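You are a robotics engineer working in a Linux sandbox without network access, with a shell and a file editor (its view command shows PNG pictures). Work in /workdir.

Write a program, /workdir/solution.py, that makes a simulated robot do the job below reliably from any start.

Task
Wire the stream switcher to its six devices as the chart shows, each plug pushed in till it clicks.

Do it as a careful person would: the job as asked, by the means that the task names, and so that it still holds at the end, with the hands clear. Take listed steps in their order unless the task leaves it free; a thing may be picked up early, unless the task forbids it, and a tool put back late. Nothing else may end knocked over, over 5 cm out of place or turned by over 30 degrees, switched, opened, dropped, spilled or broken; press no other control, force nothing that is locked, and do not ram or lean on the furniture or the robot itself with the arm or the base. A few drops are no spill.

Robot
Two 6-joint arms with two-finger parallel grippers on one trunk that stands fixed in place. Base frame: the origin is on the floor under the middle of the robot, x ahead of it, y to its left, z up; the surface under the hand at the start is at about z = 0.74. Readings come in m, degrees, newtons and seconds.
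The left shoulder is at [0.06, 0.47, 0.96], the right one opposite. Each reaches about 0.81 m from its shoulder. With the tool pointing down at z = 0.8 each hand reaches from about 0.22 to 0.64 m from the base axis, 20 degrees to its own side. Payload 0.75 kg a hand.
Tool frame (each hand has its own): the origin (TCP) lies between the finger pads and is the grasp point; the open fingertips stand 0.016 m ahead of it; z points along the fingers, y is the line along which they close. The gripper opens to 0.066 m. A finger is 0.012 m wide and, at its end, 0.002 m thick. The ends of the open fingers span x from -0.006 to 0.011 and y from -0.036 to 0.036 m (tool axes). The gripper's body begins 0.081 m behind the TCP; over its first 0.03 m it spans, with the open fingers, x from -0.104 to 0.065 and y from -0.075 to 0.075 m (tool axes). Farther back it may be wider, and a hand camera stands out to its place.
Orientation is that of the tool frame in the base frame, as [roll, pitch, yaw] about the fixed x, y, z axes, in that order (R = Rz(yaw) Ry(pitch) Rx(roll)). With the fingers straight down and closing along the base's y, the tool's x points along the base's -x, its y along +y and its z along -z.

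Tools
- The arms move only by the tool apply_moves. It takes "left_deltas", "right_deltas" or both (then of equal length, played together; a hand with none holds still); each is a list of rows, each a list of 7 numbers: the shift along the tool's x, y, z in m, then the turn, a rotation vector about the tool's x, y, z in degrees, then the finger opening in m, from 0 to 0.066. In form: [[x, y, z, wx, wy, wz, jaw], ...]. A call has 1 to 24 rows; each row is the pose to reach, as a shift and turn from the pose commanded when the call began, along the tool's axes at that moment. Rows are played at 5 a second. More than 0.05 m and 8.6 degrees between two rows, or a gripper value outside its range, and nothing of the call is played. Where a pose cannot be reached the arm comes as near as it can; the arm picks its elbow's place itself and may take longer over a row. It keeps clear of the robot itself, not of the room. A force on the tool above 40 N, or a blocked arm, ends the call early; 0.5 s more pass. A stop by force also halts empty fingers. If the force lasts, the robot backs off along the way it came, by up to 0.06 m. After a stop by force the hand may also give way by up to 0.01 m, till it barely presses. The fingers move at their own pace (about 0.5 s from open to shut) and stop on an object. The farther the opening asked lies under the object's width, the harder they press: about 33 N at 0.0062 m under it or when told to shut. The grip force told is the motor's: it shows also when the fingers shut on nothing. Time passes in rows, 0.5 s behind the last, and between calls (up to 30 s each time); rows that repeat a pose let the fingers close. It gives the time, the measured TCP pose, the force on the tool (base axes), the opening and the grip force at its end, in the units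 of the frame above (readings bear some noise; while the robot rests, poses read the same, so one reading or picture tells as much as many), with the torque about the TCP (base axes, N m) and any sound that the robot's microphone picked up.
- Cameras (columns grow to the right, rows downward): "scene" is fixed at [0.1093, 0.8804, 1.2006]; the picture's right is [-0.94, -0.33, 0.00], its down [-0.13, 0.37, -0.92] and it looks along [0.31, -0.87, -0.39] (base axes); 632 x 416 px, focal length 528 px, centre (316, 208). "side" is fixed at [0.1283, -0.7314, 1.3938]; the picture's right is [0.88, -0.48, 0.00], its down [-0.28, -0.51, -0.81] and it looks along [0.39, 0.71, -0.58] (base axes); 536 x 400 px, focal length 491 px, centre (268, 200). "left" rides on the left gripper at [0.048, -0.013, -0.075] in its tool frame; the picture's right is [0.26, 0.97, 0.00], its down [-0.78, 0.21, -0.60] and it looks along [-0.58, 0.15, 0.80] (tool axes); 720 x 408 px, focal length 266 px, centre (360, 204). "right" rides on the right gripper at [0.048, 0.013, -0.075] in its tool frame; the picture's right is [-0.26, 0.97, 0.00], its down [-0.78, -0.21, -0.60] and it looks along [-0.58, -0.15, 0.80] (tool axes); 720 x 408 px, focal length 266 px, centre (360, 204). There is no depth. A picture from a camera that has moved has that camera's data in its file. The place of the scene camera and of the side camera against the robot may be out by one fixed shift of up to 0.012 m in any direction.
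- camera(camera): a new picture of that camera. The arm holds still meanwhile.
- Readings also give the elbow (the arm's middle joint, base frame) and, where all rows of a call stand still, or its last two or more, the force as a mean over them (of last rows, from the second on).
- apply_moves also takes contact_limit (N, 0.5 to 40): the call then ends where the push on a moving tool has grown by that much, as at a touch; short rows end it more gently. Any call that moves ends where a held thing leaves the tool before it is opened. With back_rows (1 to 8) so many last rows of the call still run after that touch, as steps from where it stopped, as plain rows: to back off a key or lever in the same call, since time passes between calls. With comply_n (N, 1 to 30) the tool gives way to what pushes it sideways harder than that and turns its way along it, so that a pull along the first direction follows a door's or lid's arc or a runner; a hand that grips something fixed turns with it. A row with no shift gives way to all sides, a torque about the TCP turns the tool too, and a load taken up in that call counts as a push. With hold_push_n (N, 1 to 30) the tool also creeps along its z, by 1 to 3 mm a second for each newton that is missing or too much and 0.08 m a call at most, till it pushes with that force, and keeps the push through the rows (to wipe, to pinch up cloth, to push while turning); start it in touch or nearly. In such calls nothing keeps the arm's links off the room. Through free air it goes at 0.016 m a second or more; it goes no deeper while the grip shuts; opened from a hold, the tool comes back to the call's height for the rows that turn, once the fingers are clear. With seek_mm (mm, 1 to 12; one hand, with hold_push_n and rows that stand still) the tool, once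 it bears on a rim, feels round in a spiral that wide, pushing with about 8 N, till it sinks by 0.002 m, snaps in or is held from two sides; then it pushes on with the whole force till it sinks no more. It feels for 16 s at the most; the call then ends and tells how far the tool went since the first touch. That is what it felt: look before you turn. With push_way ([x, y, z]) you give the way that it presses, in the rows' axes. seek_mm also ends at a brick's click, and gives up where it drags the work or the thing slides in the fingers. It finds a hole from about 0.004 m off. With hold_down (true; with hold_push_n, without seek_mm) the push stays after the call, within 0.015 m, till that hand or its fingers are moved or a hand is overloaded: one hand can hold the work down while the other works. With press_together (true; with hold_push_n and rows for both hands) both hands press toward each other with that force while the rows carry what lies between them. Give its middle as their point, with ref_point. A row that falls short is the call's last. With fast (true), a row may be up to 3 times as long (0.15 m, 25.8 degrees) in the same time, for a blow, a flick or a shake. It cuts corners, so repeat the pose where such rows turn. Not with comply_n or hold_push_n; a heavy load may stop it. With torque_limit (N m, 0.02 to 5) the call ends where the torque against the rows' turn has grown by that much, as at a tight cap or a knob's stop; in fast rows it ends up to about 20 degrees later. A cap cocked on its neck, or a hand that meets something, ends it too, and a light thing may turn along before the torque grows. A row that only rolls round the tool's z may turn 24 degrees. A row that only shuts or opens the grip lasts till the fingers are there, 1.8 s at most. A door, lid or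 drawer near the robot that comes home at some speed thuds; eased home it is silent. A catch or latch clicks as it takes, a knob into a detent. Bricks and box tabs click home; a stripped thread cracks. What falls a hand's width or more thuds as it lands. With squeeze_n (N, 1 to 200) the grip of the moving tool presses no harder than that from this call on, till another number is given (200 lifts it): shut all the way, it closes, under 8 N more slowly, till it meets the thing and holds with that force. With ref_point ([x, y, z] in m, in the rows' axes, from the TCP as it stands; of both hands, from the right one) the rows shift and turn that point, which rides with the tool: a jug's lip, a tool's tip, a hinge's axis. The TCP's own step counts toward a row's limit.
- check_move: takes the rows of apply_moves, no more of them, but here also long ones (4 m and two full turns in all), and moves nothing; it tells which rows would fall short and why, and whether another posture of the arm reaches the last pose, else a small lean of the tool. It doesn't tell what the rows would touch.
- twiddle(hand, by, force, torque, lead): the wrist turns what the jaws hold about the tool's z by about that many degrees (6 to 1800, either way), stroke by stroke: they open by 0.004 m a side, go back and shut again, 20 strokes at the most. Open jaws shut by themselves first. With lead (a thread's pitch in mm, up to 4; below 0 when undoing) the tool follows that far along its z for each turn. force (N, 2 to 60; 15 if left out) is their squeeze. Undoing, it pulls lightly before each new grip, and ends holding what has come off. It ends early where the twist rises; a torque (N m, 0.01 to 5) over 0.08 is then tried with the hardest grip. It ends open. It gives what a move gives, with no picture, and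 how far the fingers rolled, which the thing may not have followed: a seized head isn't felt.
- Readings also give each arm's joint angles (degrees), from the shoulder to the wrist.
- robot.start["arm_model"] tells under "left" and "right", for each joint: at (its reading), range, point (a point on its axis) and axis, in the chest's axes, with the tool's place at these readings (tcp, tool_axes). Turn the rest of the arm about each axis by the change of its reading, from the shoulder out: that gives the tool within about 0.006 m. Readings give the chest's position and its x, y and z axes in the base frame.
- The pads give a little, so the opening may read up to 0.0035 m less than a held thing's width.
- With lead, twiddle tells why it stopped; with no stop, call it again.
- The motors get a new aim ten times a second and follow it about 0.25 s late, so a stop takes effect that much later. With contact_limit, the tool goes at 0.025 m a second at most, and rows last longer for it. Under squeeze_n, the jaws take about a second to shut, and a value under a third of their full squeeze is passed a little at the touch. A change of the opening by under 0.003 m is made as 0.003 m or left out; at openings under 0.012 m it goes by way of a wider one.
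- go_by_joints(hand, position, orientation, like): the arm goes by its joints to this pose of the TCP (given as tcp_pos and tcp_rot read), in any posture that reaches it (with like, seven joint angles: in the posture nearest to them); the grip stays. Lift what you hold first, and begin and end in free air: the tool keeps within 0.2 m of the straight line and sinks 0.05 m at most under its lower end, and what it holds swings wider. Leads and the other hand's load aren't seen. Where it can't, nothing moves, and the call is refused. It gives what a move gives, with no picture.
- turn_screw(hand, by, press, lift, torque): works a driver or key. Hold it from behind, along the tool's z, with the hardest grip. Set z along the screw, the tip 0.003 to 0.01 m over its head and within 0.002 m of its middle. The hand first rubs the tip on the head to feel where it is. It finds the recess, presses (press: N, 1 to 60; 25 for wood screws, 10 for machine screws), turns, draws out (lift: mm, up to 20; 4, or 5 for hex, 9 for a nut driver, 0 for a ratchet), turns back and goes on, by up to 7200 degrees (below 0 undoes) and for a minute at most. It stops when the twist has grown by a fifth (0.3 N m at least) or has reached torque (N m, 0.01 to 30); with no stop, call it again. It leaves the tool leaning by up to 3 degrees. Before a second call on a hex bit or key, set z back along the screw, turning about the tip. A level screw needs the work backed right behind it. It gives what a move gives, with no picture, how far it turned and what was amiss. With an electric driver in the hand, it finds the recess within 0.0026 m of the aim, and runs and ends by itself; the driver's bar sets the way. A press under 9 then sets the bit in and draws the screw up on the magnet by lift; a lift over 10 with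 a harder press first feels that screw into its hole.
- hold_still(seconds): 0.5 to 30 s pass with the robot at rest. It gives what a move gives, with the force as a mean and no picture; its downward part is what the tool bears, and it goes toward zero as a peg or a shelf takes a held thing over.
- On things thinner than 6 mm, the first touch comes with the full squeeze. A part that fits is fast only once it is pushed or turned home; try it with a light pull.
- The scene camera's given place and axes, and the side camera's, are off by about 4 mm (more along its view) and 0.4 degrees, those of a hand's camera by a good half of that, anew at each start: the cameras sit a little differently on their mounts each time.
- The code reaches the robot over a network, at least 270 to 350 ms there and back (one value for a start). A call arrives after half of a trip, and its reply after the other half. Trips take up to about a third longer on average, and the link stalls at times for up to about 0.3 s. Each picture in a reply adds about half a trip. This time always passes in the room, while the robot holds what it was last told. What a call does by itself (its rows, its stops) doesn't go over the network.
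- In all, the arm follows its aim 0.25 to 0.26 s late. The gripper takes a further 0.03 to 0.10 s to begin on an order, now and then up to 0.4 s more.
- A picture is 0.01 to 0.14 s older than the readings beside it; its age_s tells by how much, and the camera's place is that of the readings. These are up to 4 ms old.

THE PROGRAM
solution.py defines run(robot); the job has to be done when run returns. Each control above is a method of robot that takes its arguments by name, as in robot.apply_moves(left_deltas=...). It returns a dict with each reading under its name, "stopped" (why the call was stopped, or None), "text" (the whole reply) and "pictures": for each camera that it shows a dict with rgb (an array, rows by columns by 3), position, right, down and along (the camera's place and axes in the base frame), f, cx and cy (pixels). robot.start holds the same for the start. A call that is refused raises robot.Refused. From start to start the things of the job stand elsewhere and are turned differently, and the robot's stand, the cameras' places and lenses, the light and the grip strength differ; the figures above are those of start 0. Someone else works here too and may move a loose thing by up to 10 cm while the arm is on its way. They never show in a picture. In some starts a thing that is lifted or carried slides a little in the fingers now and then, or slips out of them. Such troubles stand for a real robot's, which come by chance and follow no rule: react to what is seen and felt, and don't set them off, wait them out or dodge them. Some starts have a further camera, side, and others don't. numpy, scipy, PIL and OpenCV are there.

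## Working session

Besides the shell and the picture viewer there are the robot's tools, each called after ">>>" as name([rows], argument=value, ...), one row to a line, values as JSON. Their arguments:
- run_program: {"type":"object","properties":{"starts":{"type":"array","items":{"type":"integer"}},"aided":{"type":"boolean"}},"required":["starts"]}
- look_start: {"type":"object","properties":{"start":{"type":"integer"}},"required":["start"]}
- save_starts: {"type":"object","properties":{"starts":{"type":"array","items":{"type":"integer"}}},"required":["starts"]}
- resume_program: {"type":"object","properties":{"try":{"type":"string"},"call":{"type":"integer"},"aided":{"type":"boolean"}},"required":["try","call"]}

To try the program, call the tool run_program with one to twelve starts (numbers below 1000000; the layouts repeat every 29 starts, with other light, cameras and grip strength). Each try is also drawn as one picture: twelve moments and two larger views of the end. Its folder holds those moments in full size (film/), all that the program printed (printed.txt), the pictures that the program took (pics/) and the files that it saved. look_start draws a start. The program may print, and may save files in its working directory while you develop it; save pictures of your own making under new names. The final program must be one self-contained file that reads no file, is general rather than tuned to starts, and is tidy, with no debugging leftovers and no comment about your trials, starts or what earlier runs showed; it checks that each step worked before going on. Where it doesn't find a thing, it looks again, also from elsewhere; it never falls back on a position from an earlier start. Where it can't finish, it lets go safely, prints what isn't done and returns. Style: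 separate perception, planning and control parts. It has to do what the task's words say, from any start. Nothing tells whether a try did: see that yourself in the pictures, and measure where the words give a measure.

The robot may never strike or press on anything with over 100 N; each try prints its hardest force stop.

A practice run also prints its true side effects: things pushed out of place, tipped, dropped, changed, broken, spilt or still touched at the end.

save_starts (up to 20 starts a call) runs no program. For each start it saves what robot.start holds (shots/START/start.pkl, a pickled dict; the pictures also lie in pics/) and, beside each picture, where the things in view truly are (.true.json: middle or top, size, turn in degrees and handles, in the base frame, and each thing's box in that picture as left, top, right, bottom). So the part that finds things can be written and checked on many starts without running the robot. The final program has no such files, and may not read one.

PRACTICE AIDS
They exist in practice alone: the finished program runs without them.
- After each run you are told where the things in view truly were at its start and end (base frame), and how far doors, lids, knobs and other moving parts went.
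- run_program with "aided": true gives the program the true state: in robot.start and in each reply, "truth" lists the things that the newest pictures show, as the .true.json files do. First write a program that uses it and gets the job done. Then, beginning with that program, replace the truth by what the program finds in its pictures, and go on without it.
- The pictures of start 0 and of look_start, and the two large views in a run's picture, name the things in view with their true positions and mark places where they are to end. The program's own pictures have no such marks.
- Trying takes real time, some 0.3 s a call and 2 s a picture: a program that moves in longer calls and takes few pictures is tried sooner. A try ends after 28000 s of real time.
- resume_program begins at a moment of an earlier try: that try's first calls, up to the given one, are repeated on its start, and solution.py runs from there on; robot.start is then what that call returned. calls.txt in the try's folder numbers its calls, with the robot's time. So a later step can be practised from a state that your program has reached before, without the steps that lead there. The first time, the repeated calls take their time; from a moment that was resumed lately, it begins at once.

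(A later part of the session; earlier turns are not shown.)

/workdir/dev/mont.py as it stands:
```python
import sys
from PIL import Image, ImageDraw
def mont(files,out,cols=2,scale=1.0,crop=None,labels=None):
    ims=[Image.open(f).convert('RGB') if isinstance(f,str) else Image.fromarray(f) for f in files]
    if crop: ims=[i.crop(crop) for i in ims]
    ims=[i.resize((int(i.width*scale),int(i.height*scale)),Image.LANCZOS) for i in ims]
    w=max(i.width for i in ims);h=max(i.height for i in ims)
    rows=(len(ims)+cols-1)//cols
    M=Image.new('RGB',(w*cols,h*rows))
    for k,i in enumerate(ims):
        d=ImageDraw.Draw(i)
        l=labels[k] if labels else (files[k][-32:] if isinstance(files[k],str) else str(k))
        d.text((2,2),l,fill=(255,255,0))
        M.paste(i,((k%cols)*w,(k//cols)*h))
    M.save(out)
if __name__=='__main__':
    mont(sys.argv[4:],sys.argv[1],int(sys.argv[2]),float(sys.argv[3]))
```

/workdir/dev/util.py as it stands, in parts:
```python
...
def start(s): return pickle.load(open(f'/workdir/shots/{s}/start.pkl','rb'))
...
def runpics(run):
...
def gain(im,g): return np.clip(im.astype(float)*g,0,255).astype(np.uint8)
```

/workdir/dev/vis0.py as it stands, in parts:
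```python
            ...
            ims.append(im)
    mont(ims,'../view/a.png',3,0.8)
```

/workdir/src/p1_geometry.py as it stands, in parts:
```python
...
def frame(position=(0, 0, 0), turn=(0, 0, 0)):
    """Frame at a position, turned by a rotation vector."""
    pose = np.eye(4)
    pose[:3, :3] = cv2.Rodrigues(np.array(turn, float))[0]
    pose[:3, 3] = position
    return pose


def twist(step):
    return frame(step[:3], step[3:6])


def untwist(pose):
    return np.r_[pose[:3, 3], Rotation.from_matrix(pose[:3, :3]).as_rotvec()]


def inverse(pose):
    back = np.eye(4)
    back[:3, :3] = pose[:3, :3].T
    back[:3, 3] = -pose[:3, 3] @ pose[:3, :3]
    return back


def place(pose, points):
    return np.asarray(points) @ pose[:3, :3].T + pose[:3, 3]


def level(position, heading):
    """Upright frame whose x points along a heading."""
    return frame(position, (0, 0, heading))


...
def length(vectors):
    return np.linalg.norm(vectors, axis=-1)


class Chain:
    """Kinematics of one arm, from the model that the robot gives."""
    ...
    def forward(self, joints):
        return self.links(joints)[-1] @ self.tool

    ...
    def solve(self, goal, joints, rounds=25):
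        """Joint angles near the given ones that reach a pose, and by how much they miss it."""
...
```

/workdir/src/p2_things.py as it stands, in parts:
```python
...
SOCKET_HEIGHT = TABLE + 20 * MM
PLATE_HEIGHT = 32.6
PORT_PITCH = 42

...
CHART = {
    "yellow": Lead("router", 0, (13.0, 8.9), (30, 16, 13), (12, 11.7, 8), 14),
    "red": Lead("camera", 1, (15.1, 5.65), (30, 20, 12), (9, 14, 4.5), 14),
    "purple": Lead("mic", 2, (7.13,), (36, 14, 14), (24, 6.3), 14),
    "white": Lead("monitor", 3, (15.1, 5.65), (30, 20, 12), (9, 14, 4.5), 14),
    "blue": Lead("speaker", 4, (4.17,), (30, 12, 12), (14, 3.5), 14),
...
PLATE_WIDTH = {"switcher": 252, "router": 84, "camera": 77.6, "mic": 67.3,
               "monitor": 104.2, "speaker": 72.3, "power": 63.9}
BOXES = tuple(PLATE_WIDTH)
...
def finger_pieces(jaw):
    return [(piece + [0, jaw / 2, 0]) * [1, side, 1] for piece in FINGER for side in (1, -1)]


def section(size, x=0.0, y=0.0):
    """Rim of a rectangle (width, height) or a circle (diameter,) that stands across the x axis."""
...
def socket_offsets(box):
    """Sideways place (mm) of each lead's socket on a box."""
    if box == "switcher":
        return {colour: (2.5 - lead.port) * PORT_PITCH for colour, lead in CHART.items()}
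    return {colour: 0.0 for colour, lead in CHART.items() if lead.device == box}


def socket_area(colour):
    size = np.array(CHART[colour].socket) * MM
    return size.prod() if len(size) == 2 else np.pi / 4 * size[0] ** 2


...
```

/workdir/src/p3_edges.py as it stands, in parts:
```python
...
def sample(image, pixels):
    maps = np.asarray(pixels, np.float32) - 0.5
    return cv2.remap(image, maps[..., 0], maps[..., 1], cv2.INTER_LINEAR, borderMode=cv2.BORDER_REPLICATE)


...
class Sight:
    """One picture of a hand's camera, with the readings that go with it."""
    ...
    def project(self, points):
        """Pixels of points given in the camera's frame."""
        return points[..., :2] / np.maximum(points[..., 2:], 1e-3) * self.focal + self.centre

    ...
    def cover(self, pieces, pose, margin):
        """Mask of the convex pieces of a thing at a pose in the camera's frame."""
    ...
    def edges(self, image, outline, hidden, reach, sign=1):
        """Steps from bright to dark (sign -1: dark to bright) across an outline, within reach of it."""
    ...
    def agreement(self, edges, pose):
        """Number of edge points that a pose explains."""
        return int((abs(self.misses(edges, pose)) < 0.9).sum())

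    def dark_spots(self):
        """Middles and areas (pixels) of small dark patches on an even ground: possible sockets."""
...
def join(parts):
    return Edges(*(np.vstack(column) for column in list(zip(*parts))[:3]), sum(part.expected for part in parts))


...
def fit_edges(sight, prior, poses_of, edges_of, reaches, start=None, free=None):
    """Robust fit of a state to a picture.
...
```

View /workdir/view/a.png

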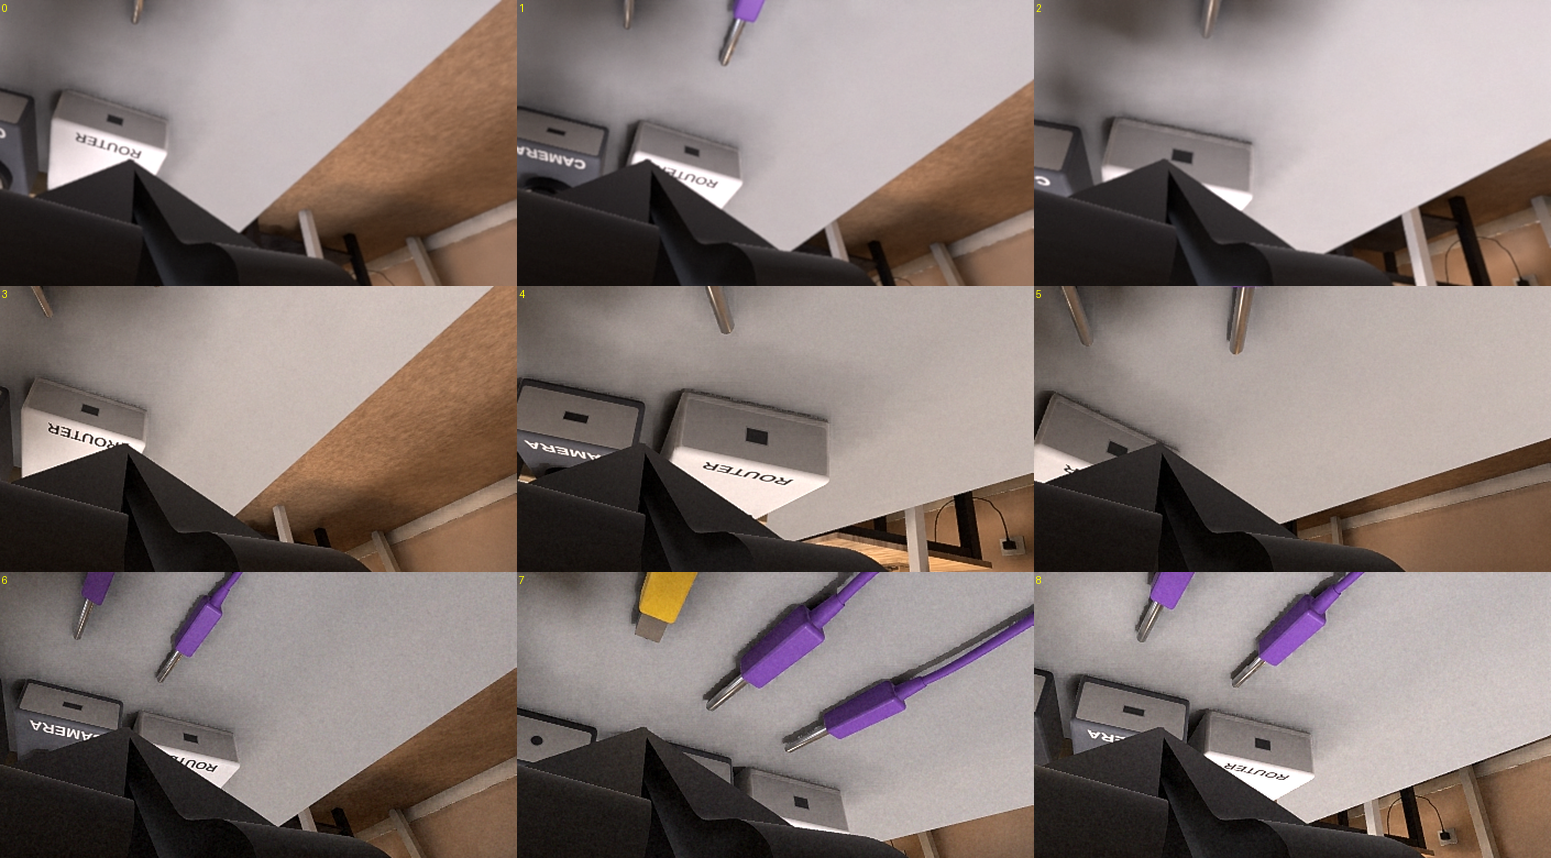

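```bash
cd /workdir/src
cat > p4_survey.py <<'E'


# ---------------------------------------------------------------- perception: arms and boxes

class Survey:
    """Running estimate of how each arm's readings err and of where the boxes stand.

    For each arm: an offset for every joint, the camera's misplacement on the hand, and a small
    rest that holds only near the present pose. For each box: x, y and heading.
    """

    ARM_SPREAD = np.r_[[1.2 * DEG] * 3, [3 * DEG] * 3, [2.5 * MM] * 3, [0.3 * DEG] * 3,
                       [0.6 * MM] * 3, [0.2 * DEG] * 3]
    UNKNOWN = np.array([0.1, 0.1, 6 * DEG])

    def __init__(self, chains, mounts):
        self.chains, self.mounts = chains, mounts
        self.index = {hand: np.arange(18) + 18 * k for k, hand in enumerate(HANDS)}
        self.index.update({box: np.arange(3) + 36 + 3 * k for k, box in enumerate(BOXES)})
        spread = np.r_[self.ARM_SPREAD, self.ARM_SPREAD, np.tile(self.UNKNOWN, len(BOXES)), 2 * MM]
        self.estimate = Estimate(np.zeros(len(spread)), np.diag(spread ** 2))
        self.known, self.locked = [], set()
        self.last_joints = {}

    def part(self, name, state=None):
        return (self.estimate.value if state is None else state)[self.index[name]]

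    def correction(self, hand, joints, state=None):
        """The frames before and behind a read tool pose that make it the true one."""
        state = self.estimate.value if state is None else state
        errors, chain = self.part(hand, state), self.chains[hand]
        before = chain.forward(joints + errors[:6]) @ inverse(chain.forward(joints))
        before[2, 3] += state[-1]
        return before, twist(errors[12:])

    def tool(self, hand, joints, read_pose, state=None):
        before, behind = self.correction(hand, joints, state)
        return before @ read_pose @ behind

    def joints_for(self, hand, goal, near):
        """The joint readings at which the tool truly is at a goal, and by how much they miss it."""
        errors = self.part(hand)
        goal = frame((0, 0, -self.estimate.value[-1])) @ goal @ inverse(twist(errors[12:]))
        joints, miss = self.chains[hand].solve(goal, near + errors[:6])
        return joints - errors[:6], miss

    def mount(self, hand, state=None):
        return twist(self.part(hand, state)[6:12]) @ self.mounts[hand]

    def tool_in(self, sight, state=None):
        return self.tool(sight.hand, sight.joints, sight.read_pose @ inverse(self.mounts[sight.hand]), state)

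    def camera(self, sight, state=None):
        return self.tool_in(sight, state) @ self.mount(sight.hand, state)

    def box(self, box, state=None):
        x, y, heading = self.part(box, state)
        return level((x, y, SOCKET_HEIGHT), heading)

    def socket(self, box, colour):
        return self.box(box) @ frame((0, socket_offsets(box)[colour] * MM, 0))

    def loosened(self, box, spread, pose=None):
        """The estimate with more doubt about a box, which may also be given a new pose."""
        value, doubt = self.estimate.value.copy(), self.estimate.spread.copy()
        doubt[self.index[box], self.index[box]] += np.square(spread)
        if pose is not None:
            value[self.index[box]] = pose
        return Estimate(value, doubt)

    def begin(self, sight):
        """Mask the fingers in a new picture and let the arm's local error fade with its travel."""
        travel = abs(sight.joints - self.last_joints.get(sight.hand, sight.joints)).max()
        self.last_joints[sight.hand] = sight.joints
        keep, local = np.exp(-0.15 - travel / (25 * DEG)), self.index[sight.hand][12:]
        value, spread = self.estimate
        value[local] *= keep
        spread[local] *= keep
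        spread[:, local] *= keep
        spread[local, local] += (1 - keep ** 2) * self.ARM_SPREAD[12:] ** 2
        sight.hidden = sight.cover(finger_pieces(sight.jaw), inverse(self.mount(sight.hand)), 6)

    def spots(self, sight):
        """Possible sockets as rows of x, y, area and pixel."""
        spots, camera = sight.dark_spots(), self.camera(sight)
        rays = sight.rays(spots[:, :2]) @ camera[:3, :3].T
        spots, rays = spots[rays[:, 2] < -0.15], rays[rays[:, 2] < -0.15]
        depth = (SOCKET_HEIGHT - camera[2, 3]) / rays[:, 2]
        area = spots[:, 2] * (depth / sight.focal) ** 2 / abs(rays[:, 0])
        return np.c_[camera[:2, 3] + depth[:, None] * rays[:, :2], area, spots[:, :2]]

    def fit_boxes(self, sight, boxes, prior, reaches, edges_of=None, start=None):
        def poses_of(state):
            world = inverse(self.camera(sight, state))
            return [world @ self.box(box, state) for box in boxes]

        def plate_edges(poses, reach):
            return [box_edges(sight, box, pose, reach) for box, pose in zip(boxes, poses)]

        free = np.r_[np.concatenate([self.index[name] for name in [sight.hand, *boxes]]), -1]
        return fit_edges(sight, prior, poses_of, edges_of or plate_edges, reaches, start, free)

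    def lock(self, sight):
        """First fix of an arm, on the switcher's row of sockets."""
        spots = self.spots(sight)
        for pose, pairs in switcher_guesses(spots)[:4]:
            prior = self.estimate if self.known else self.loosened("switcher", np.zeros(3), pose)
            points = np.repeat([(0, socket_offsets("switcher")[colour] * MM, 0) for colour in pairs], 2, 0)
            pixels = np.repeat(spots[list(pairs.values()), 3:], 2, 0)
            marks = Edges(points, pixels, np.tile(np.eye(2), (len(pairs), 1)), len(points))
            rough, _ = self.fit_boxes(sight, ["switcher"], prior, (200, 30, 8), lambda poses, reach: [marks])
            fine, [(good, expected)] = self.fit_boxes(sight, ["switcher"], prior, (6, 4, 2.5, 2), start=rough.value)
            if good > 70 and good > 0.75 * expected:
                self.estimate, self.known = fine, self.known or ["switcher"]
                self.locked.add(sight.hand)
                return True
        return False

    def in_view(self, sight, box):
        pose = inverse(self.camera(sight)) @ self.box(box)
        return box_edges(sight, box, pose, 1).expected >= 12

    def update(self, sight, reaches=(6, 3, 2)):
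        """Refine everything from the known boxes in a picture; returns how well each one fits."""
        boxes = [box for box in self.known if self.in_view(sight, box)]
        shares = {}
        while boxes:
            estimate, tally = self.fit_boxes(sight, boxes, self.estimate, reaches)
            shares.update({box: good / max(expected, 1) for box, (good, expected) in zip(boxes, tally)})
            worst = min(boxes, key=shares.get)
            if shares[worst] > 0.5:
                self.estimate = estimate
                break
            boxes.remove(worst)
        return shares

    def discover(self, sight, boxes):
        """Look for devices by their socket and plate, anywhere along the switcher's row."""
        spots = self.spots(sight)
        for box in boxes:
            colour, = socket_offsets(box)
            row = self.part("switcher")
            taken = [(self.box(other)[1, 3], PLATE_WIDTH[other] * MM / 2) for other in self.known if other != box]
            best = 0.8, None
            for x, y, area, *_ in spots:
                if abs(x - row[0]) > 0.13 or abs(np.log(area / socket_area(colour))) > 0.6:
                    continue
                if any(abs(y - middle) < half for middle, half in taken):
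                    continue
                prior = self.loosened(box, self.UNKNOWN, (x, y, 0))
                estimate, _ = self.fit_boxes(sight, [box], prior, (5, 3, 2))
                share = box_likeness(sight, box, inverse(self.camera(sight, estimate.value))
                                     @ self.box(box, estimate.value))
                best = max(best, (share, estimate), key=lambda entry: entry[0])
            if best[1] is not None:
                self.estimate = best[1]
                self.known = [other for other in self.known if other != box] + [box]


def box_outlines(sight, box, pose):
    """Outlines of a box's plate and sockets, each with the sign of its edge."""
    if box == "router":
        rim = sight.outline(section((PLATE_WIDTH[box], ROUTER_FRONT)), pose, 5)
        top = (rim[0][:, 2] > 0) & (abs(rim[0][:, 1]) < 0.45 * PLATE_WIDTH[box] * MM)
        outlines = [([part[top] for part in rim], -1)]
    else:
        outlines = [(sight.outline(section((PLATE_WIDTH[box], PLATE_HEIGHT)), pose, 4), 1)]
    for colour, offset in socket_offsets(box).items():
        outlines.append((sight.outline(section(CHART[colour].socket, -0.3, offset), pose, 2.5), -1))
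    return outlines


def box_edges(sight, box, pose, reach):
    return join([sight.edges(sight.grey, outline, sight.hidden, reach, sign)
                 for outline, sign in box_outlines(sight, box, pose)])


def box_likeness(sight, box, pose):
    """Share of edge points found in the worst matched of a device's socket, plate and plate ends."""
    (plate, sign), (socket, _) = box_outlines(sight, box, pose)
    parts = [(plate, sign), (socket, -1)]
    if box != "router":
        ends = plate[0][:, 1] / (PLATE_WIDTH[box] * MM / 2)
        parts += [([part[side * ends > 0.999] for part in plate], sign) for side in (1, -1)]
    found = [sight.edges(sight.grey, outline, sight.hidden, 2, sign) for outline, sign in parts]
    return min(sight.agreement(edges, pose) / max(edges.expected, 3) for edges in found)


def switcher_guesses(spots):
    """Ways in which dark spots could be the switcher's sockets, best first: (pose, spot of each lead)."""
    colours = sorted(CHART, key=lambda colour: CHART[colour].port)
    areas = np.array([socket_area(colour) for colour in colours])
    pitch, guesses = PORT_PITCH * MM, {}
    for first, second, gap in product(spots, spots, range(2, 6)):
        step = (second[:2] - first[:2]) / gap
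        if not (0.7 * pitch < -step[1] < 1.5 * pitch and abs(step[0]) < 0.3 * abs(step[1])):
            continue
        for port in range(6 - gap):
            places = first[:2] + np.outer(np.arange(6) - port, step)
            sizes = np.log(spots[:, 2] / (areas[:, None] * (step @ step) / pitch ** 2))
            match = np.exp(-0.5 * ((length(places[:, None] - spots[:, :2]) / 0.005) ** 2 + (sizes / 0.6) ** 2))
            pairs = {colour: row.argmax() for colour, row in zip(colours, match) if row.max() > 0.2}
            if len(pairs) >= 4:
                pose = np.r_[places.mean(0), np.arctan2(step[0], -step[1])]
                guesses[tuple(pairs.items())] = match.max(1).sum(), pose, pairs
    return [guess[1:] for guess in sorted(guesses.values(), key=lambda guess: -guess[0])]
E
sed -i 's/^PORT_PITCH = 42/ROUTER_FRONT = 37\nPORT_PITCH = 42/' p2_things.py
cat > ../dev/lib.py <<'E'
import glob, pickle, sys, time, json
sys.path.insert(0,'/workdir/dev')
_src=''.join(open(f).read() for f in sorted(glob.glob('/workdir/src/p*.py')))
open('/tmp/_lib.py','w').write(_src)
exec(compile(_src,'/tmp/_lib.py','exec'))
from util import start, runpics, gain
from mont import mont
np.set_printoptions(precision=4,suppress=True,linewidth=200)
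def read_pose(r,h):
    return frame(r[h+'_tcp_pos'],Rotation.from_euler('xyz',r[h+'_tcp_rot'],degrees=True).as_rotvec())
def new_survey(st):
    chains={h:Chain(st,h) for h in HANDS}
    mounts={h:inverse(read_pose(st,h))@Sight(h,st['pictures'][h],None,0).read_pose for h in HANDS}
    return Survey(chains,mounts)
def old_sights(run):
    return [Sight(p['hand'],p,np.radians(p['q'])[[0,1,3,4,5,6]],p['jaw']) for p in runpics(run) if p['hand'] in HANDS]
def canvas(s,k=2,g=1.3):
    return cv2.resize(gain(s.rgb,g),None,fx=k,fy=k,interpolation=cv2.INTER_CUBIC)
def dots(im,px,c,k=2):
    for p in px:
        if abs(p).max()<3000: cv2.circle(im,tuple(int(v) for v in np.round((p*k-0.5)*16)),10,c,-1,cv2.LINE_AA,4)
def draw_boxes(im,S,s,k=2):
    w=inverse(S.camera(s))
    for b in S.known:
        for o,sg in box_outlines(s,b,w@S.box(b)): dots(im,o[1],(0,255,0),k)
E
cat > ../dev/t1.py <<'E'
from lib import *
for run in sys.argv[1:]:
    S=new_survey(start(int(run.split('start')[1]))); P=old_sights(run)
    order=[4,5,3,2,1,0]+list(range(6,12)); order=order+[i+24 for i in order] if len(P)>40 else range(len(P))
    for i in order:
        s=P[i]; t=time.time(); S.begin(s); c0=S.camera(s)
        if s.hand not in S.locked:
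            if not S.lock(s): print(i,'no lock'); continue
            sh={}
        else: sh=S.update(s)
        S.discover(s,[b for b in BOXES if b not in S.known])
        d=untwist(inverse(c0)@S.camera(s))
        print(i,s.hand[0],{k[:3]:round(v,2) for k,v in sh.items()},len(S.known),(d[:3]*1e3).round(1),np.degrees(d[3:]).round(2),round(time.time()-t,2))
    print({b:(S.part(b)*[1,1,57.3]).round(3).tolist() for b in S.known},S.estimate.value[-1])
    for h in HANDS: print(np.degrees(S.part(h)[:6]).round(2),S.part(h)[6:9]*1e3)
E
cd ../dev; python3 t1.py 006_start1 006_start2 006_start15
```

```text
4 l {} 3 [-4.9 -2.2  2. ] [-0.39 -1.57 -1.23] 0.38
5 l {'swi': 1.0, 'cam': 0.96, 'mic': 1.0} 3 [ 1.3  0.1 -0.1] [ 0.42 -2.27  1.5 ] 0.25
3 l {'swi': 1.0, 'cam': 0.98, 'mic': 1.0} 3 [0.2 0.8 1.1] [-0.08 -0.1   0.07] 0.25
2 l {'swi': 1.0, 'cam': 1.0, 'mic': 0.98} 3 [-0.1  0.   0. ] [-0.05 -0.1  -0.05] 0.32
1 l {'swi': 1.0, 'cam': 1.0, 'mic': 1.0} 3 [-0.2  0.  -0.6] [ 0.01  0.01 -0.15] 0.21
0 l {'cam': 1.0, 'mic': 0.99} 3 [-0.2  0.1 -0.6] [ 0.07  0.03 -0.16] 0.26
6 l {'swi': 1.0, 'cam': 1.0, 'mic': 1.0} 3 [-0.7 -0.5  1.5] [0.07 0.05 0.42] 0.12
7 l {'swi': 1.0, 'cam': 1.0, 'mic': 0.96} 3 [0.4 0.1 0.7] [0.02 0.15 0.01] 0.21
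8 l {'swi': 1.0, 'cam': 0.96, 'mic': 0.99} 3 [ 0.  -0.  -0.4] [0.04 0.03 0.03] 0.25
9 l {'swi': 0.96, 'cam': 0.82, 'mic': 1.0} 3 [-0.7  0.2 -0.4] [0.06 0.12 0.03] 0.1
10 l {'swi': 0.92, 'cam': 1.0, 'mic': 1.0} 3 [-0.2  0.2 -0.5] [0.11 0.04 0.02] 0.25
11 l {'cam': 1.0, 'mic': 0.98} 3 [-0.6  0.5 -0.4] [-0.02  0.09 -0.15] 0.19
28 r {} 5 [-3.9  0.3  6.8] [ 1.59 -0.13  1.46] 0.18
29 r {'swi': 1.0, 'cam': 1.0, 'mic': 1.0, 'mon': 0.94, 'spe': 0.98} 5 [-0.5  0.4 -0.8] [ 0.05 -0.05  0.05] 0.1
27 r {'swi': 1.0, 'mon': 1.0, 'spe': 0.98} 5 [-0.3 -0.9 -0.2] [-0.02 -0.08  0.03] 0.09
26 r {'swi': 1.0, 'mon': 1.0, 'spe': 0.98} 6 [-0.3 -0.7 -0.4] [-0.   -0.04  0.03] 0.08
25 r {'swi': 1.0, 'mon': 1.0, 'spe': 1.0, 'pow': 1.0} 6 [-0.  -0.1 -0.2] [ 0.04 -0.02 -0.01] 0.08
24 r {'swi': 1.0, 'mon': 1.0, 'spe': 1.0, 'pow': 1.0} 6 [-0.1 -0.1  0. ] [ 0.04  0.01 -0.01] 0.08
30 r {'swi': 1.0, 'cam': 1.0, 'mic': 0.99, 'mon': 0.9, 'spe': 1.0} 6 [-1.  0. -0.] [ 0.05 -0.13  0.06] 0.09
31 r {'swi': 1.0, 'pow': 0.8} 6 [ 1.5 -0.3 -0.2] [ 0.06 -0.12  0.04] 0.06
32 r {'swi': 1.0, 'mon': 0.97, 'spe': 1.0, 'pow': 0.94} 6 [ 0.1 -0.2  0. ] [ 0.02 -0.1  -0.  ] 0.08
33 r {'swi': 1.0, 'mon': 0.98, 'spe': 0.96, 'pow': 0.94} 6 [ 0.5 -0.2  0. ] [ 0.01 -0.1  -0.06] 0.07
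34 r {'swi': 1.0, 'mon': 1.0, 'spe': 1.0, 'pow': 1.0} 6 [-0.7 -0.3  0. ] [-0.05 -0.06 -0.  ] 0.08
35 r {'swi': 1.0, 'mon': 1.0, 'spe': 1.0, 'pow': 1.0} 6 [-0.7 -0.5 -0.2] [0.21 0.13 0.09] 0.07
{'switcher': [0.537, -0.066, -3.283], 'camera': [0.569, 0.223, -0.628], 'mic': [0.55, 0.12, -2.283], 'monitor': [0.567, -0.272, -0.819], 'speaker': [0.566, -0.383, -0.907], 'power': [0.551, -0.48, -1.088]} -0.0009290445889972533
[-0.29  0.24 -0.15  2.26 -2.58 -4.51] [ 0.0248 -1.2928 -0.4205]
[-1.51 -0.15  0.26  2.19 -0.19 -0.97] [4.2874 1.0316 0.9974]
4 l {} 4 [-0.6 -3.3  3.4] [-0.14 -0.04 -0.33] 0.31
5 l {'swi': 1.0, 'rou': 0.95, 'cam': 1.0, 'mic': 1.0} 4 [-2.  -2.  -2.7] [-0.07  0.46 -0.41] 0.09
3 l {'swi': 1.0, 'rou': 1.0, 'cam': 1.0, 'mic': 1.0} 4 [0.5 0.5 0.7] [-0.08  0.08  0.02] 0.08
2 l {'swi': 1.0, 'rou': 1.0, 'cam': 1.0, 'mic': 1.0} 4 [-0.3  1.   0.9] [-0.05  0.05  0.03] 0.11
1 l {'swi': 1.0, 'rou': 0.89, 'cam': 1.0, 'mic': 1.0} 4 [0.1 1.  0.8] [0.04 0.02 0.02] 0.09
0 l {'rou': 0.84, 'cam': 1.0, 'mic': 1.0} 4 [0.3 0.9 0.7] [ 0.1   0.12 -0.  ] 0.08
6 l {'swi': 1.0, 'rou': 0.86, 'cam': 1.0, 'mic': 1.0} 4 [-0.8  1.3  0.1] [ 0.23 -0.04 -0.04] 0.09
7 l {'swi': 1.0, 'cam': 0.99, 'mic': 1.0} 4 [0.9 0.4 0.6] [-0.03  0.02 -0.13] 0.09
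8 l {'swi': 1.0, 'rou': 0.76, 'cam': 1.0, 'mic': 1.0} 4 [-0.1  0.4  0.6] [0.09 0.15 0.06] 0.13
9 l {'swi': 1.0, 'rou': 0.72, 'cam': 0.98, 'mic': 1.0} 4 [0.3 0.8 0.3] [0.06 0.09 0.06] 0.16
10 l {'swi': 0.98, 'rou': 0.34, 'cam': 1.0, 'mic': 1.0} 4 [-0.  -0.3 -0.4] [-0.04  0.05 -0.03] 0.18
11 l {'rou': 0.59, 'cam': 0.99, 'mic': 0.93} 4 [0.6 1.1 1.2] [ 0.02  0.13 -0.03] 0.1
28 r {} 6 [-0.1 -0.   3.3] [ 1.8  -1.73  3.08] 0.16
29 r {'swi': 1.0, 'cam': 1.0, 'mic': 1.0, 'mon': 0.98, 'spe': 0.98} 6 [-1.   0.2 -1.5] [ 0.12 -0.07  0.05] 0.07
27 r {'swi': 0.98, 'mon': 1.0, 'spe': 0.98} 6 [-1.  -1.5 -0.4] [-0.07 -0.18  0.09] 0.08
26 r {'swi': 1.0, 'mon': 1.0, 'spe': 0.98} 6 [-0.3 -0.6 -0.2] [-0.04 -0.05  0.02] 0.08
25 r {'swi': 1.0, 'mon': 1.0, 'spe': 0.9} 6 [-0.3 -0.7 -0.5] [-0.04 -0.08  0.03] 0.08
24 r {'swi': 1.0, 'mon': 1.0, 'spe': 0.97} 7 [0.6 0.5 0.2] [-0.04 -0.06 -0.12] 0.08
30 r {'swi': 0.99, 'mic': 0.99, 'mon': 1.0, 'spe': 0.98, 'pow': 1.0} 7 [ 0.  -0.5 -0.3] [-0.11 -0.26 -0.04] 0.07
31 r {'swi': 1.0, 'mon': 1.0, 'spe': 0.96, 'pow': 0.81} 7 [ 0.1 -0.7 -0.2] [-0.11 -0.18 -0.03] 0.07
32 r {'swi': 1.0, 'mon': 0.99, 'spe': 0.98, 'pow': 0.82} 7 [ 0.  -0.2  0.5] [-0.06 -0.07 -0.02] 0.07
33 r {'swi': 1.0, 'mon': 0.77, 'spe': 0.55, 'pow': 0.63} 7 [ 0.2 -0.4 -0.4] [ 0.   -0.06  0.03] 0.07
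34 r {'swi': 1.0, 'mon': 0.98, 'spe': 1.0, 'pow': 0.97} 7 [0.7 0.1 0.4] [-0.06 -0.19 -0.26] 0.07
35 r {'swi': 1.0, 'mon': 1.0, 'spe': 1.0, 'pow': 0.92} 7 [0.8 0.4 0.8] [-0.12 -0.09 -0.14] 0.08
{'switcher': [0.551, -0.061, -0.323], 'router': [0.544, 0.341, -1.444], 'camera': [0.563, 0.23, -0.257], 'mic': [0.567, 0.129, -0.31], 'monitor': [0.565, -0.266, -0.365], 'speaker': [0.564, -0.376, -0.492], 'power': [0.536, -0.471, -0.299]} -0.001947274136340552
[-0.08  0.55 -0.37 -0.1  -0.46  0.82] [-2.449   0.5396  0.2934]
[-0.87 -0.18 -0.05  2.5   0.47  1.51] [ 1.8573 -0.4432  0.9951]
4 l {} 3 [ 5.3 -4.   5.7] [-0.72  0.88  1.99] 0.37
5 l {'swi': 1.0, 'cam': 0.98, 'mic': 1.0} 4 [-0.1  0.5 -0. ] [-0.07  1.16 -0.78] 0.2
3 l {'swi': 1.0, 'cam': 1.0, 'mic': 0.98, 'rou': 0.95} 4 [ 0.2 -0.8 -0.3] [-0.06  0.2   0.05] 0.12
2 l {'swi': 1.0, 'cam': 1.0, 'mic': 0.96, 'rou': 0.87} 4 [-0.4  0.3  0.6] [-0.11 -0.03  0.16] 0.11
1 l {'swi': 1.0, 'cam': 0.9, 'mic': 1.0, 'rou': 0.96} 4 [-0.8  0.3  0.4] [-0.11  0.03  0.12] 0.12
0 l {'swi': 1.0, 'cam': 1.0, 'mic': 1.0, 'rou': 0.89} 4 [-0.7  0.7  0.6] [-0.07 -0.02  0.16] 0.1
6 l {'swi': 1.0, 'cam': 1.0, 'mic': 0.88, 'rou': 0.94} 4 [-0.7  2.3  1.2] [ 0.26  0.06 -0.08] 0.12
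7 l {'swi': 0.99, 'cam': 0.98, 'mic': 1.0, 'rou': 1.0} 4 [-0.1  0.4  0.1] [0.14 0.02 0.01] 0.19
8 l {'swi': 1.0, 'cam': 0.98, 'mic': 1.0, 'rou': 0.9} 4 [-0.2 -0.2 -0.2] [0.02 0.05 0.06] 0.11
9 l {'swi': 1.0, 'cam': 1.0, 'mic': 0.94, 'rou': 0.5} 4 [-0.   0.2  0.2] [0.07 0.06 0.03] 0.21
10 l {'swi': 0.98, 'cam': 1.0, 'mic': 0.91, 'rou': 1.0} 4 [0.9 0.3 0.9] [-0.06 -0.03 -0.02] 0.07
11 l {'swi': 0.98, 'cam': 0.99, 'mic': 1.0, 'rou': 0.71} 4 [-1.1  0.4  0.3] [ 0.01 -0.06  0.17] 0.22
28 r {} 5 [-6.7 -0.2  0.4] [ 3.36  0.43 -0.46] 0.13
29 r {'swi': 1.0, 'mic': 0.5, 'spe': 0.98} 5 [-0.4  0.3  0.2] [0.03 0.16 0.08] 0.15
27 r {'swi': 1.0, 'spe': 0.98} 6 [-0.3 -0.6 -0.5] [ 0.08 -0.12 -0.06] 0.09
26 r {'swi': 1.0, 'spe': 1.0, 'pow': 1.0} 7 [-0.1 -0.1 -0.1] [ 0.05 -0.03 -0.06] 0.09
25 r {'swi': 1.0, 'spe': 1.0, 'pow': 1.0, 'mon': 1.0} 7 [-0.5 -0.3 -0.2] [0.17 0.01 0.01] 0.08
24 r {'spe': 0.98, 'pow': 1.0, 'mon': 1.0} 7 [-0.  -0.2 -0.1] [ 0.1  -0.08 -0.02] 0.06
30 r {'swi': 1.0, 'mic': 0.23, 'spe': 1.0, 'pow': 0.83, 'mon': 1.0} 7 [0.2 0.6 0.4] [0.15 0.   0.07] 0.11
31 r {'swi': 1.0, 'spe': 0.99, 'pow': 1.0, 'mon': 1.0} 7 [ 0.1 -0.4 -0.1] [ 0.07 -0.15  0.  ] 0.07
32 r {'swi': 1.0, 'spe': 1.0, 'pow': 0.83, 'mon': 0.99} 7 [ 0.4 -0.   0.4] [ 0.05 -0.01  0.  ] 0.08
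33 r {'swi': 0.99, 'pow': 0.96, 'mon': 0.99} 7 [ 0.3  0.2 -0.2] [ 0.05  0.01 -0.03] 0.08
34 r {'spe': 1.0, 'pow': 1.0, 'mon': 1.0} 7 [0.6 0.1 0.4] [ 0.1  -0.08 -0.06] 0.07
35 r {'spe': 1.0, 'pow': 1.0, 'mon': 1.0} 7 [-1.2 -0.8 -0.4] [ 0.13 -0.12  0.  ] 0.07
{'switcher': [0.52, 0.042, 0.403], 'camera': [0.554, 0.332, 0.029], 'mic': [0.559, 0.232, -0.037], 'router': [0.559, 0.437, -0.111], 'speaker': [0.558, -0.274, -0.244], 'power': [0.525, -0.366, -0.811], 'monitor': [0.559, -0.164, -0.068]} -0.0014628920737345898
[ 0.44  0.45 -0.13 -1.92  1.21  0.91] [-1.4114  0.8915  2.252 ]
[-1.17 -0.31  0.46  3.54  0.96 -3.37] [2.1312 0.0734 0.6686]
```

```bash
cd /workdir/dev; cat > t2.py <<'E'
from lib import *
import lib
ims=[]
for run in ['006_start1','006_start2','006_start15']:
    S=new_survey(start(int(run.split('start')[1]))); P=old_sights(run)
    lib.ROUTER_FRONT=39
    for i in [4,5,3,2,1,0]+list(range(6,12)):
        s=P[i]; S.begin(s)
        if s.hand not in S.locked: S.lock(s)
        else: S.update(s)
        S.discover(s,[b for b in BOXES if b not in S.known])
        if 'router' in S.known and i in(0,1,2,9,10,11):
            # socket only
            est,_=S.fit_boxes(s,['router'],S.loosened('router',[.003,.003,0]),(3,2),lambda poses,reach:[s.edges(s.grey,box_outlines(s,'router',poses[0])[1][0],s.hidden,reach,-1)])
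            pose=inverse(S.camera(s,est.value))@S.box('router',est.value)
            Y,Z=np.meshgrid(np.arange(-55,55,.25),np.arange(30,-25,-.25))
            uv=s.project(place(pose,np.stack([0*Y,Y,Z],-1)*MM)); g=sample(s.grey,uv)
            ims.append(gain(np.dstack([g]*3),1.2))
            pr=g[:,120:190].mean(1); d=np.diff(pr); k=np.argmin(d[10:70])+10
            print(run,i,'top edge z',Z[k,0]-0.125, pr[::8].round(0))
mont(ims,'../view/a.png',4,0.8)
E
python3 t2.py
```

```text
Traceback (most recent call last):
  File "/workdir/dev/t2.py", line 21, in <module>
    mont(ims,'../view/a.png',4,0.8)
    ~~~~^^^^^^^^^^^^^^^^^^^^^^^^^^^
  File "/workdir/dev/mont.py", line 7, in mont
    w=max(i.width for i in ims);h=max(i.height for i in ims)
ValueError: max() iterable argument is empty
```

View /workdir/view/a.png

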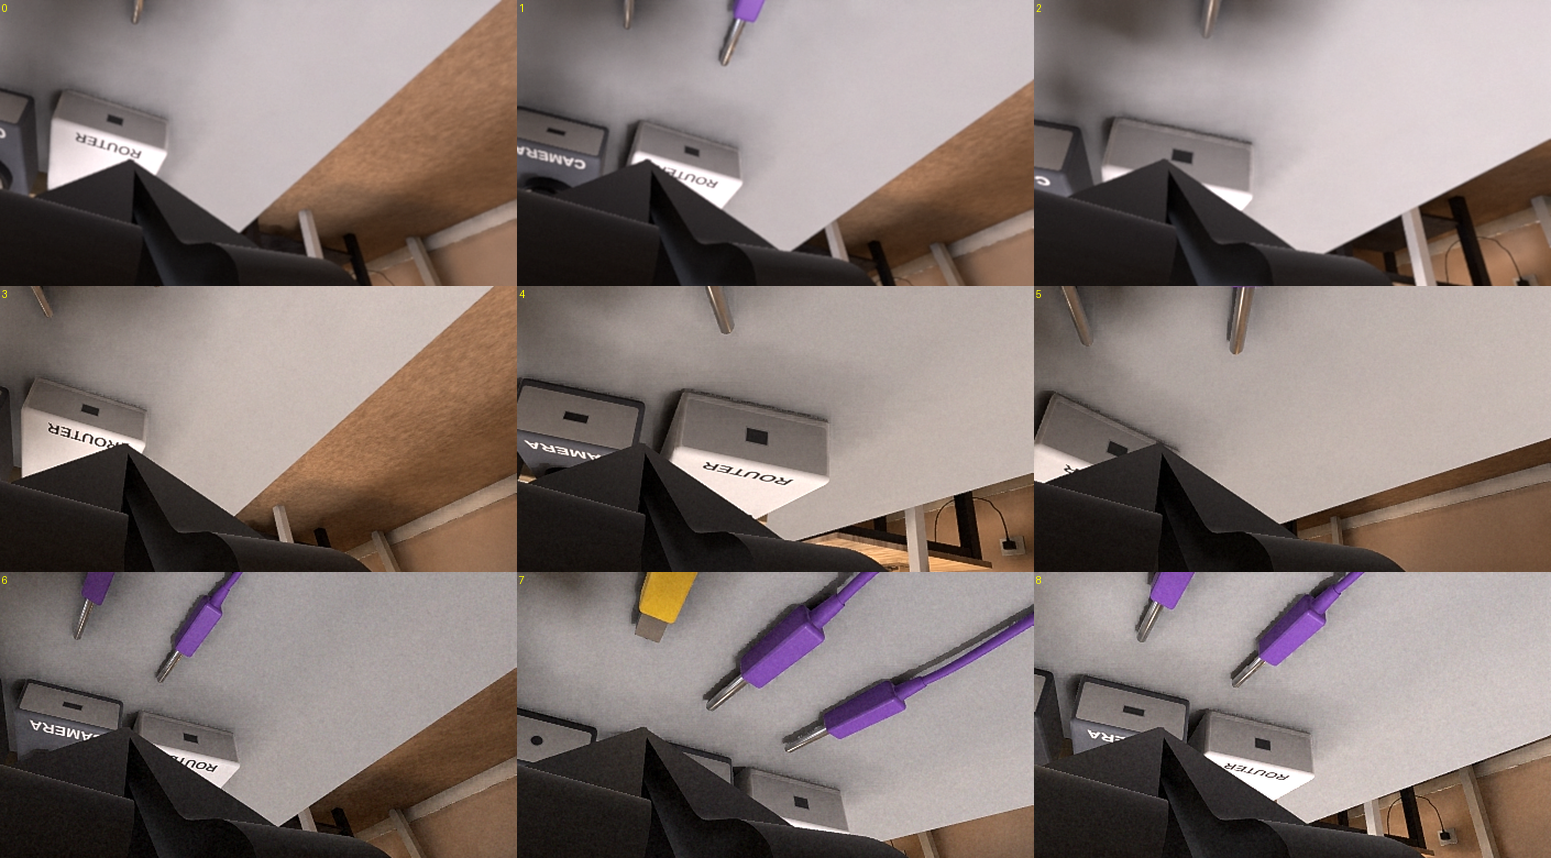

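```bash
cd /workdir/dev; sed -i 's/ROUTER_FRONT=39/ROUTER_FRONT=35.5/' t2.py; python3 t2.py | cut -c1-200
```

```text
006_start1 2 top edge z 16.875 [173. 177. 179. 214. 211. 193. 166. 123. 103. 103. 101. 100.  99.  98.  96.  95.  94.  93.  91.  89.  87.  85.  83.  89.  92.  83.  83.  92.]
006_start1 1 top edge z 16.625 [127. 162. 175. 207. 203. 185. 159. 117.  98.  97.  96.  94.  93.  93.  92.  91.  89.  89.  88.  86.  83.  81.  78.  83.  87.  79.  77.  86.]
006_start1 0 top edge z 16.625 [129. 144. 158. 184. 179. 164. 141. 102.  85.  85.  84.  83.  83.  83.  82.  81.  80.  79.  79.  78.  76.  74.  72.  76.  80.  72.  71.  79.]
006_start1 9 top edge z 27.375 [ 51.  51.  36.  36.  37.  53.  97. 107. 112. 111. 110. 108. 108. 107. 107. 106. 105. 103. 102.  99.  98.  96.  94.  98. 101.  89.  75.  94.]
006_start1 10 top edge z 16.625 [203. 166. 170. 180. 214. 199. 169. 117. 101. 100.  99.  98.  97.  97.  96.  95.  94.  93.  91.  90.  88.  86.  85.  87.  91.  81.  60.  78.]
006_start1 11 top edge z 19.875 [35. 35. 36. 37. 38. 38. 39. 39. 44. 54. 63. 71. 81. 94. 98. 97. 96. 95. 94. 93. 90. 90. 88. 91. 94. 81. 61. 86.]
006_start2 2 top edge z 16.875 [168. 141. 185. 205. 194. 177. 153.  99.  96.  96.  95.  93.  92.  93.  92.  90.  88.  87.  85.  83.  82.  81.  76.  81.  88.  78.  73.  83.]
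006_start2 1 top edge z 16.875 [109. 127. 173. 199. 189. 170. 147.  94.  91.  90.  89.  88.  88.  87.  87.  85.  84.  83.  81.  80.  78.  76.  74.  76.  85.  76.  66.  77.]
006_start2 0 top edge z 16.875 [103. 112. 151. 157. 150. 138. 119.  76.  74.  75.  74.  73.  73.  73.  73.  72.  71.  71.  69.  68.  68.  67.  64.  66.  73.  67.  58.  67.]
006_start2 9 top edge z 16.625 [182. 146. 138. 142. 188. 170. 145.  89.  86.  85.  84.  84.  82.  82.  81.  80.  80.  79.  78.  76.  75.  74.  72.  71.  76.  72.  52.  68.]
006_start2 10 top edge z 26.125 [181. 158. 128. 128. 188. 174. 147.  89.  87.  86.  84.  84.  84.  83.  82.  81.  81.  80.  79.  77.  76.  74.  73.  72.  80.  73.  47.  64.]
006_start2 11 top edge z 16.625 [ 26.  29.  47.  63.  95. 105.  99.  71.  78.  80.  80.  79.  78.  78.  77.  77.  76.  75.  73.  72.  71.  70.  68.  70.  73.  66.  48.  65.]
006_start15 2 top edge z 16.625 [142. 158. 134. 190. 179. 166. 143.  91.  87.  88.  86.  85.  86.  83.  83.  82.  81.  80.  80.  76.  73.  71.  66.  71.  79.  69.  62.  72.]
006_start15 1 top edge z 26.875 [138. 180. 126. 211. 197. 182. 158. 101.  97.  96.  96.  95.  92.  92.  92.  91.  90.  88.  87.  84.  82.  80.  76.  81.  91.  81.  68.  80.]
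006_start15 0 top edge z 16.625 [ 65.  82.  92. 176. 178. 158. 138.  88.  84.  83.  84.  82.  80.  80.  79.  77.  77.  76.  74.  73.  71.  71.  68.  70.  77.  69.  60.  72.]
006_start15 9 top edge z 24.125 [184. 194. 154. 136. 194. 177. 150.  95.  92.  88.  87.  87.  87.  86.  86.  83.  83.  82.  79.  79.  78.  75.  74.  73.  78.  74.  54.  70.]
006_start15 10 top edge z 16.375 [ 31.  33.  39.  49.  66. 104. 120.  92.  93.  91.  91.  92.  91.  89.  90.  88.  87.  84.  84.  81.  80.  78.  76.  74.  82.  76.  55.  75.]
006_start15 11 top edge z 26.625 [213. 130. 154. 145. 219. 201. 171. 108. 104. 104. 103. 100.  99.  99.  98.  97.  96.  95.  93.  92.  90.  88.  86.  85.  93.  89.  59.  80.]
```

View /workdir/view/a.png

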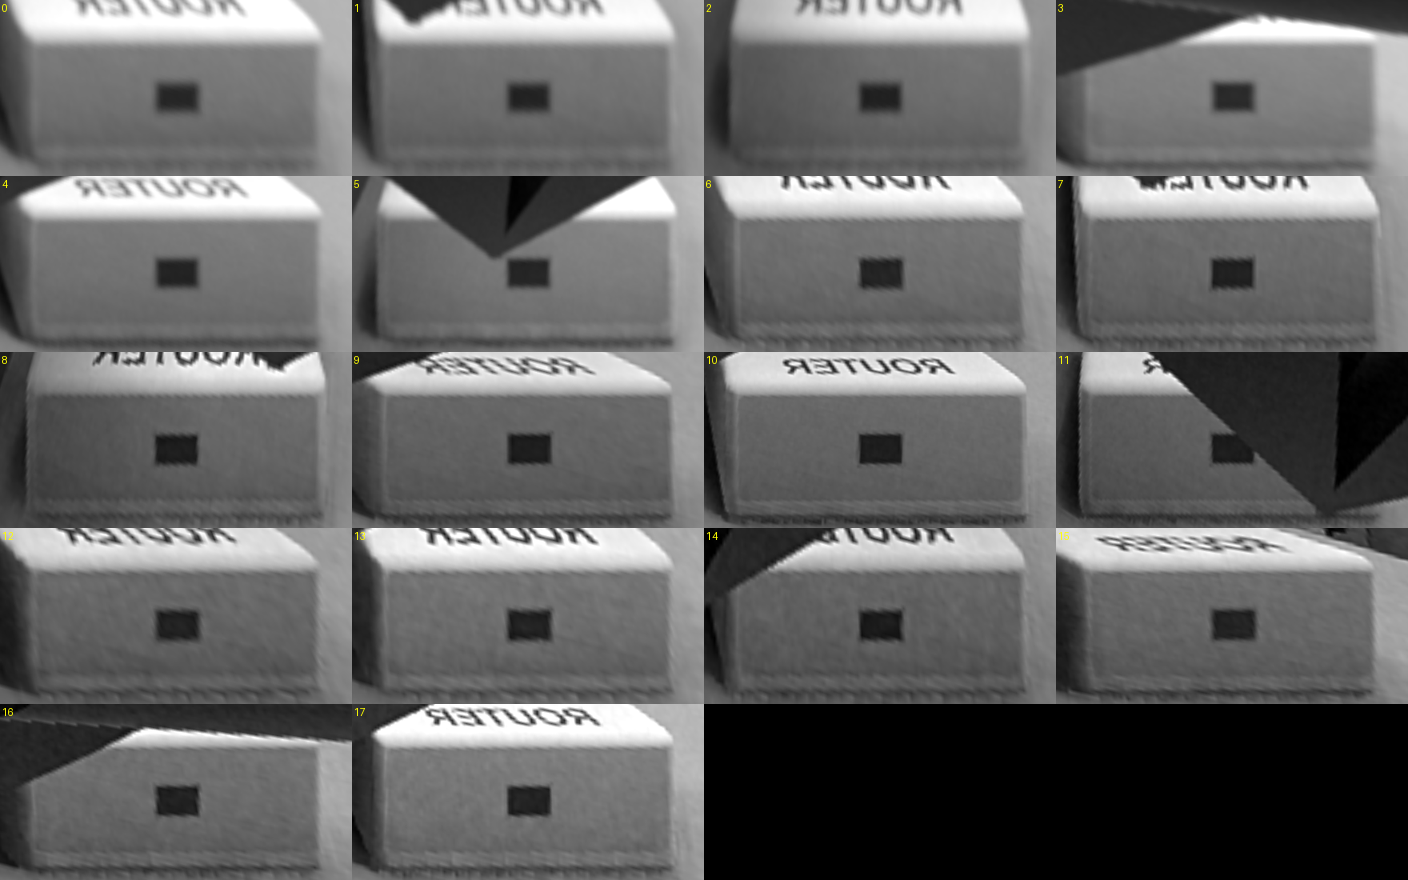

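```bash
cd /workdir/dev; sed -i 's/^ROUTER_FRONT = 37/ROUTER_FRONT = 33.3/' ../src/p2_things.py; cat > t3.py <<'E'
from lib import *
ims=[]
for run in ['006_start2','006_start15']:
    S=new_survey(start(int(run.split('start')[1]))); P=old_sights(run)
    for i in (19,21,23,45):
        s=P[i]; im=canvas(s,2,1.8); pose=inverse(S.mount(s.hand))
        for pc in finger_pieces(s.jaw)[:2]: dots(im,s.outline(pc,pose,4)[1],(0,255,0))
        ims.append(im[180:620,400:1100])
mont(ims,'../view/a.png',2,1)
E
python3 t3.py
```

```text
(no output)
```

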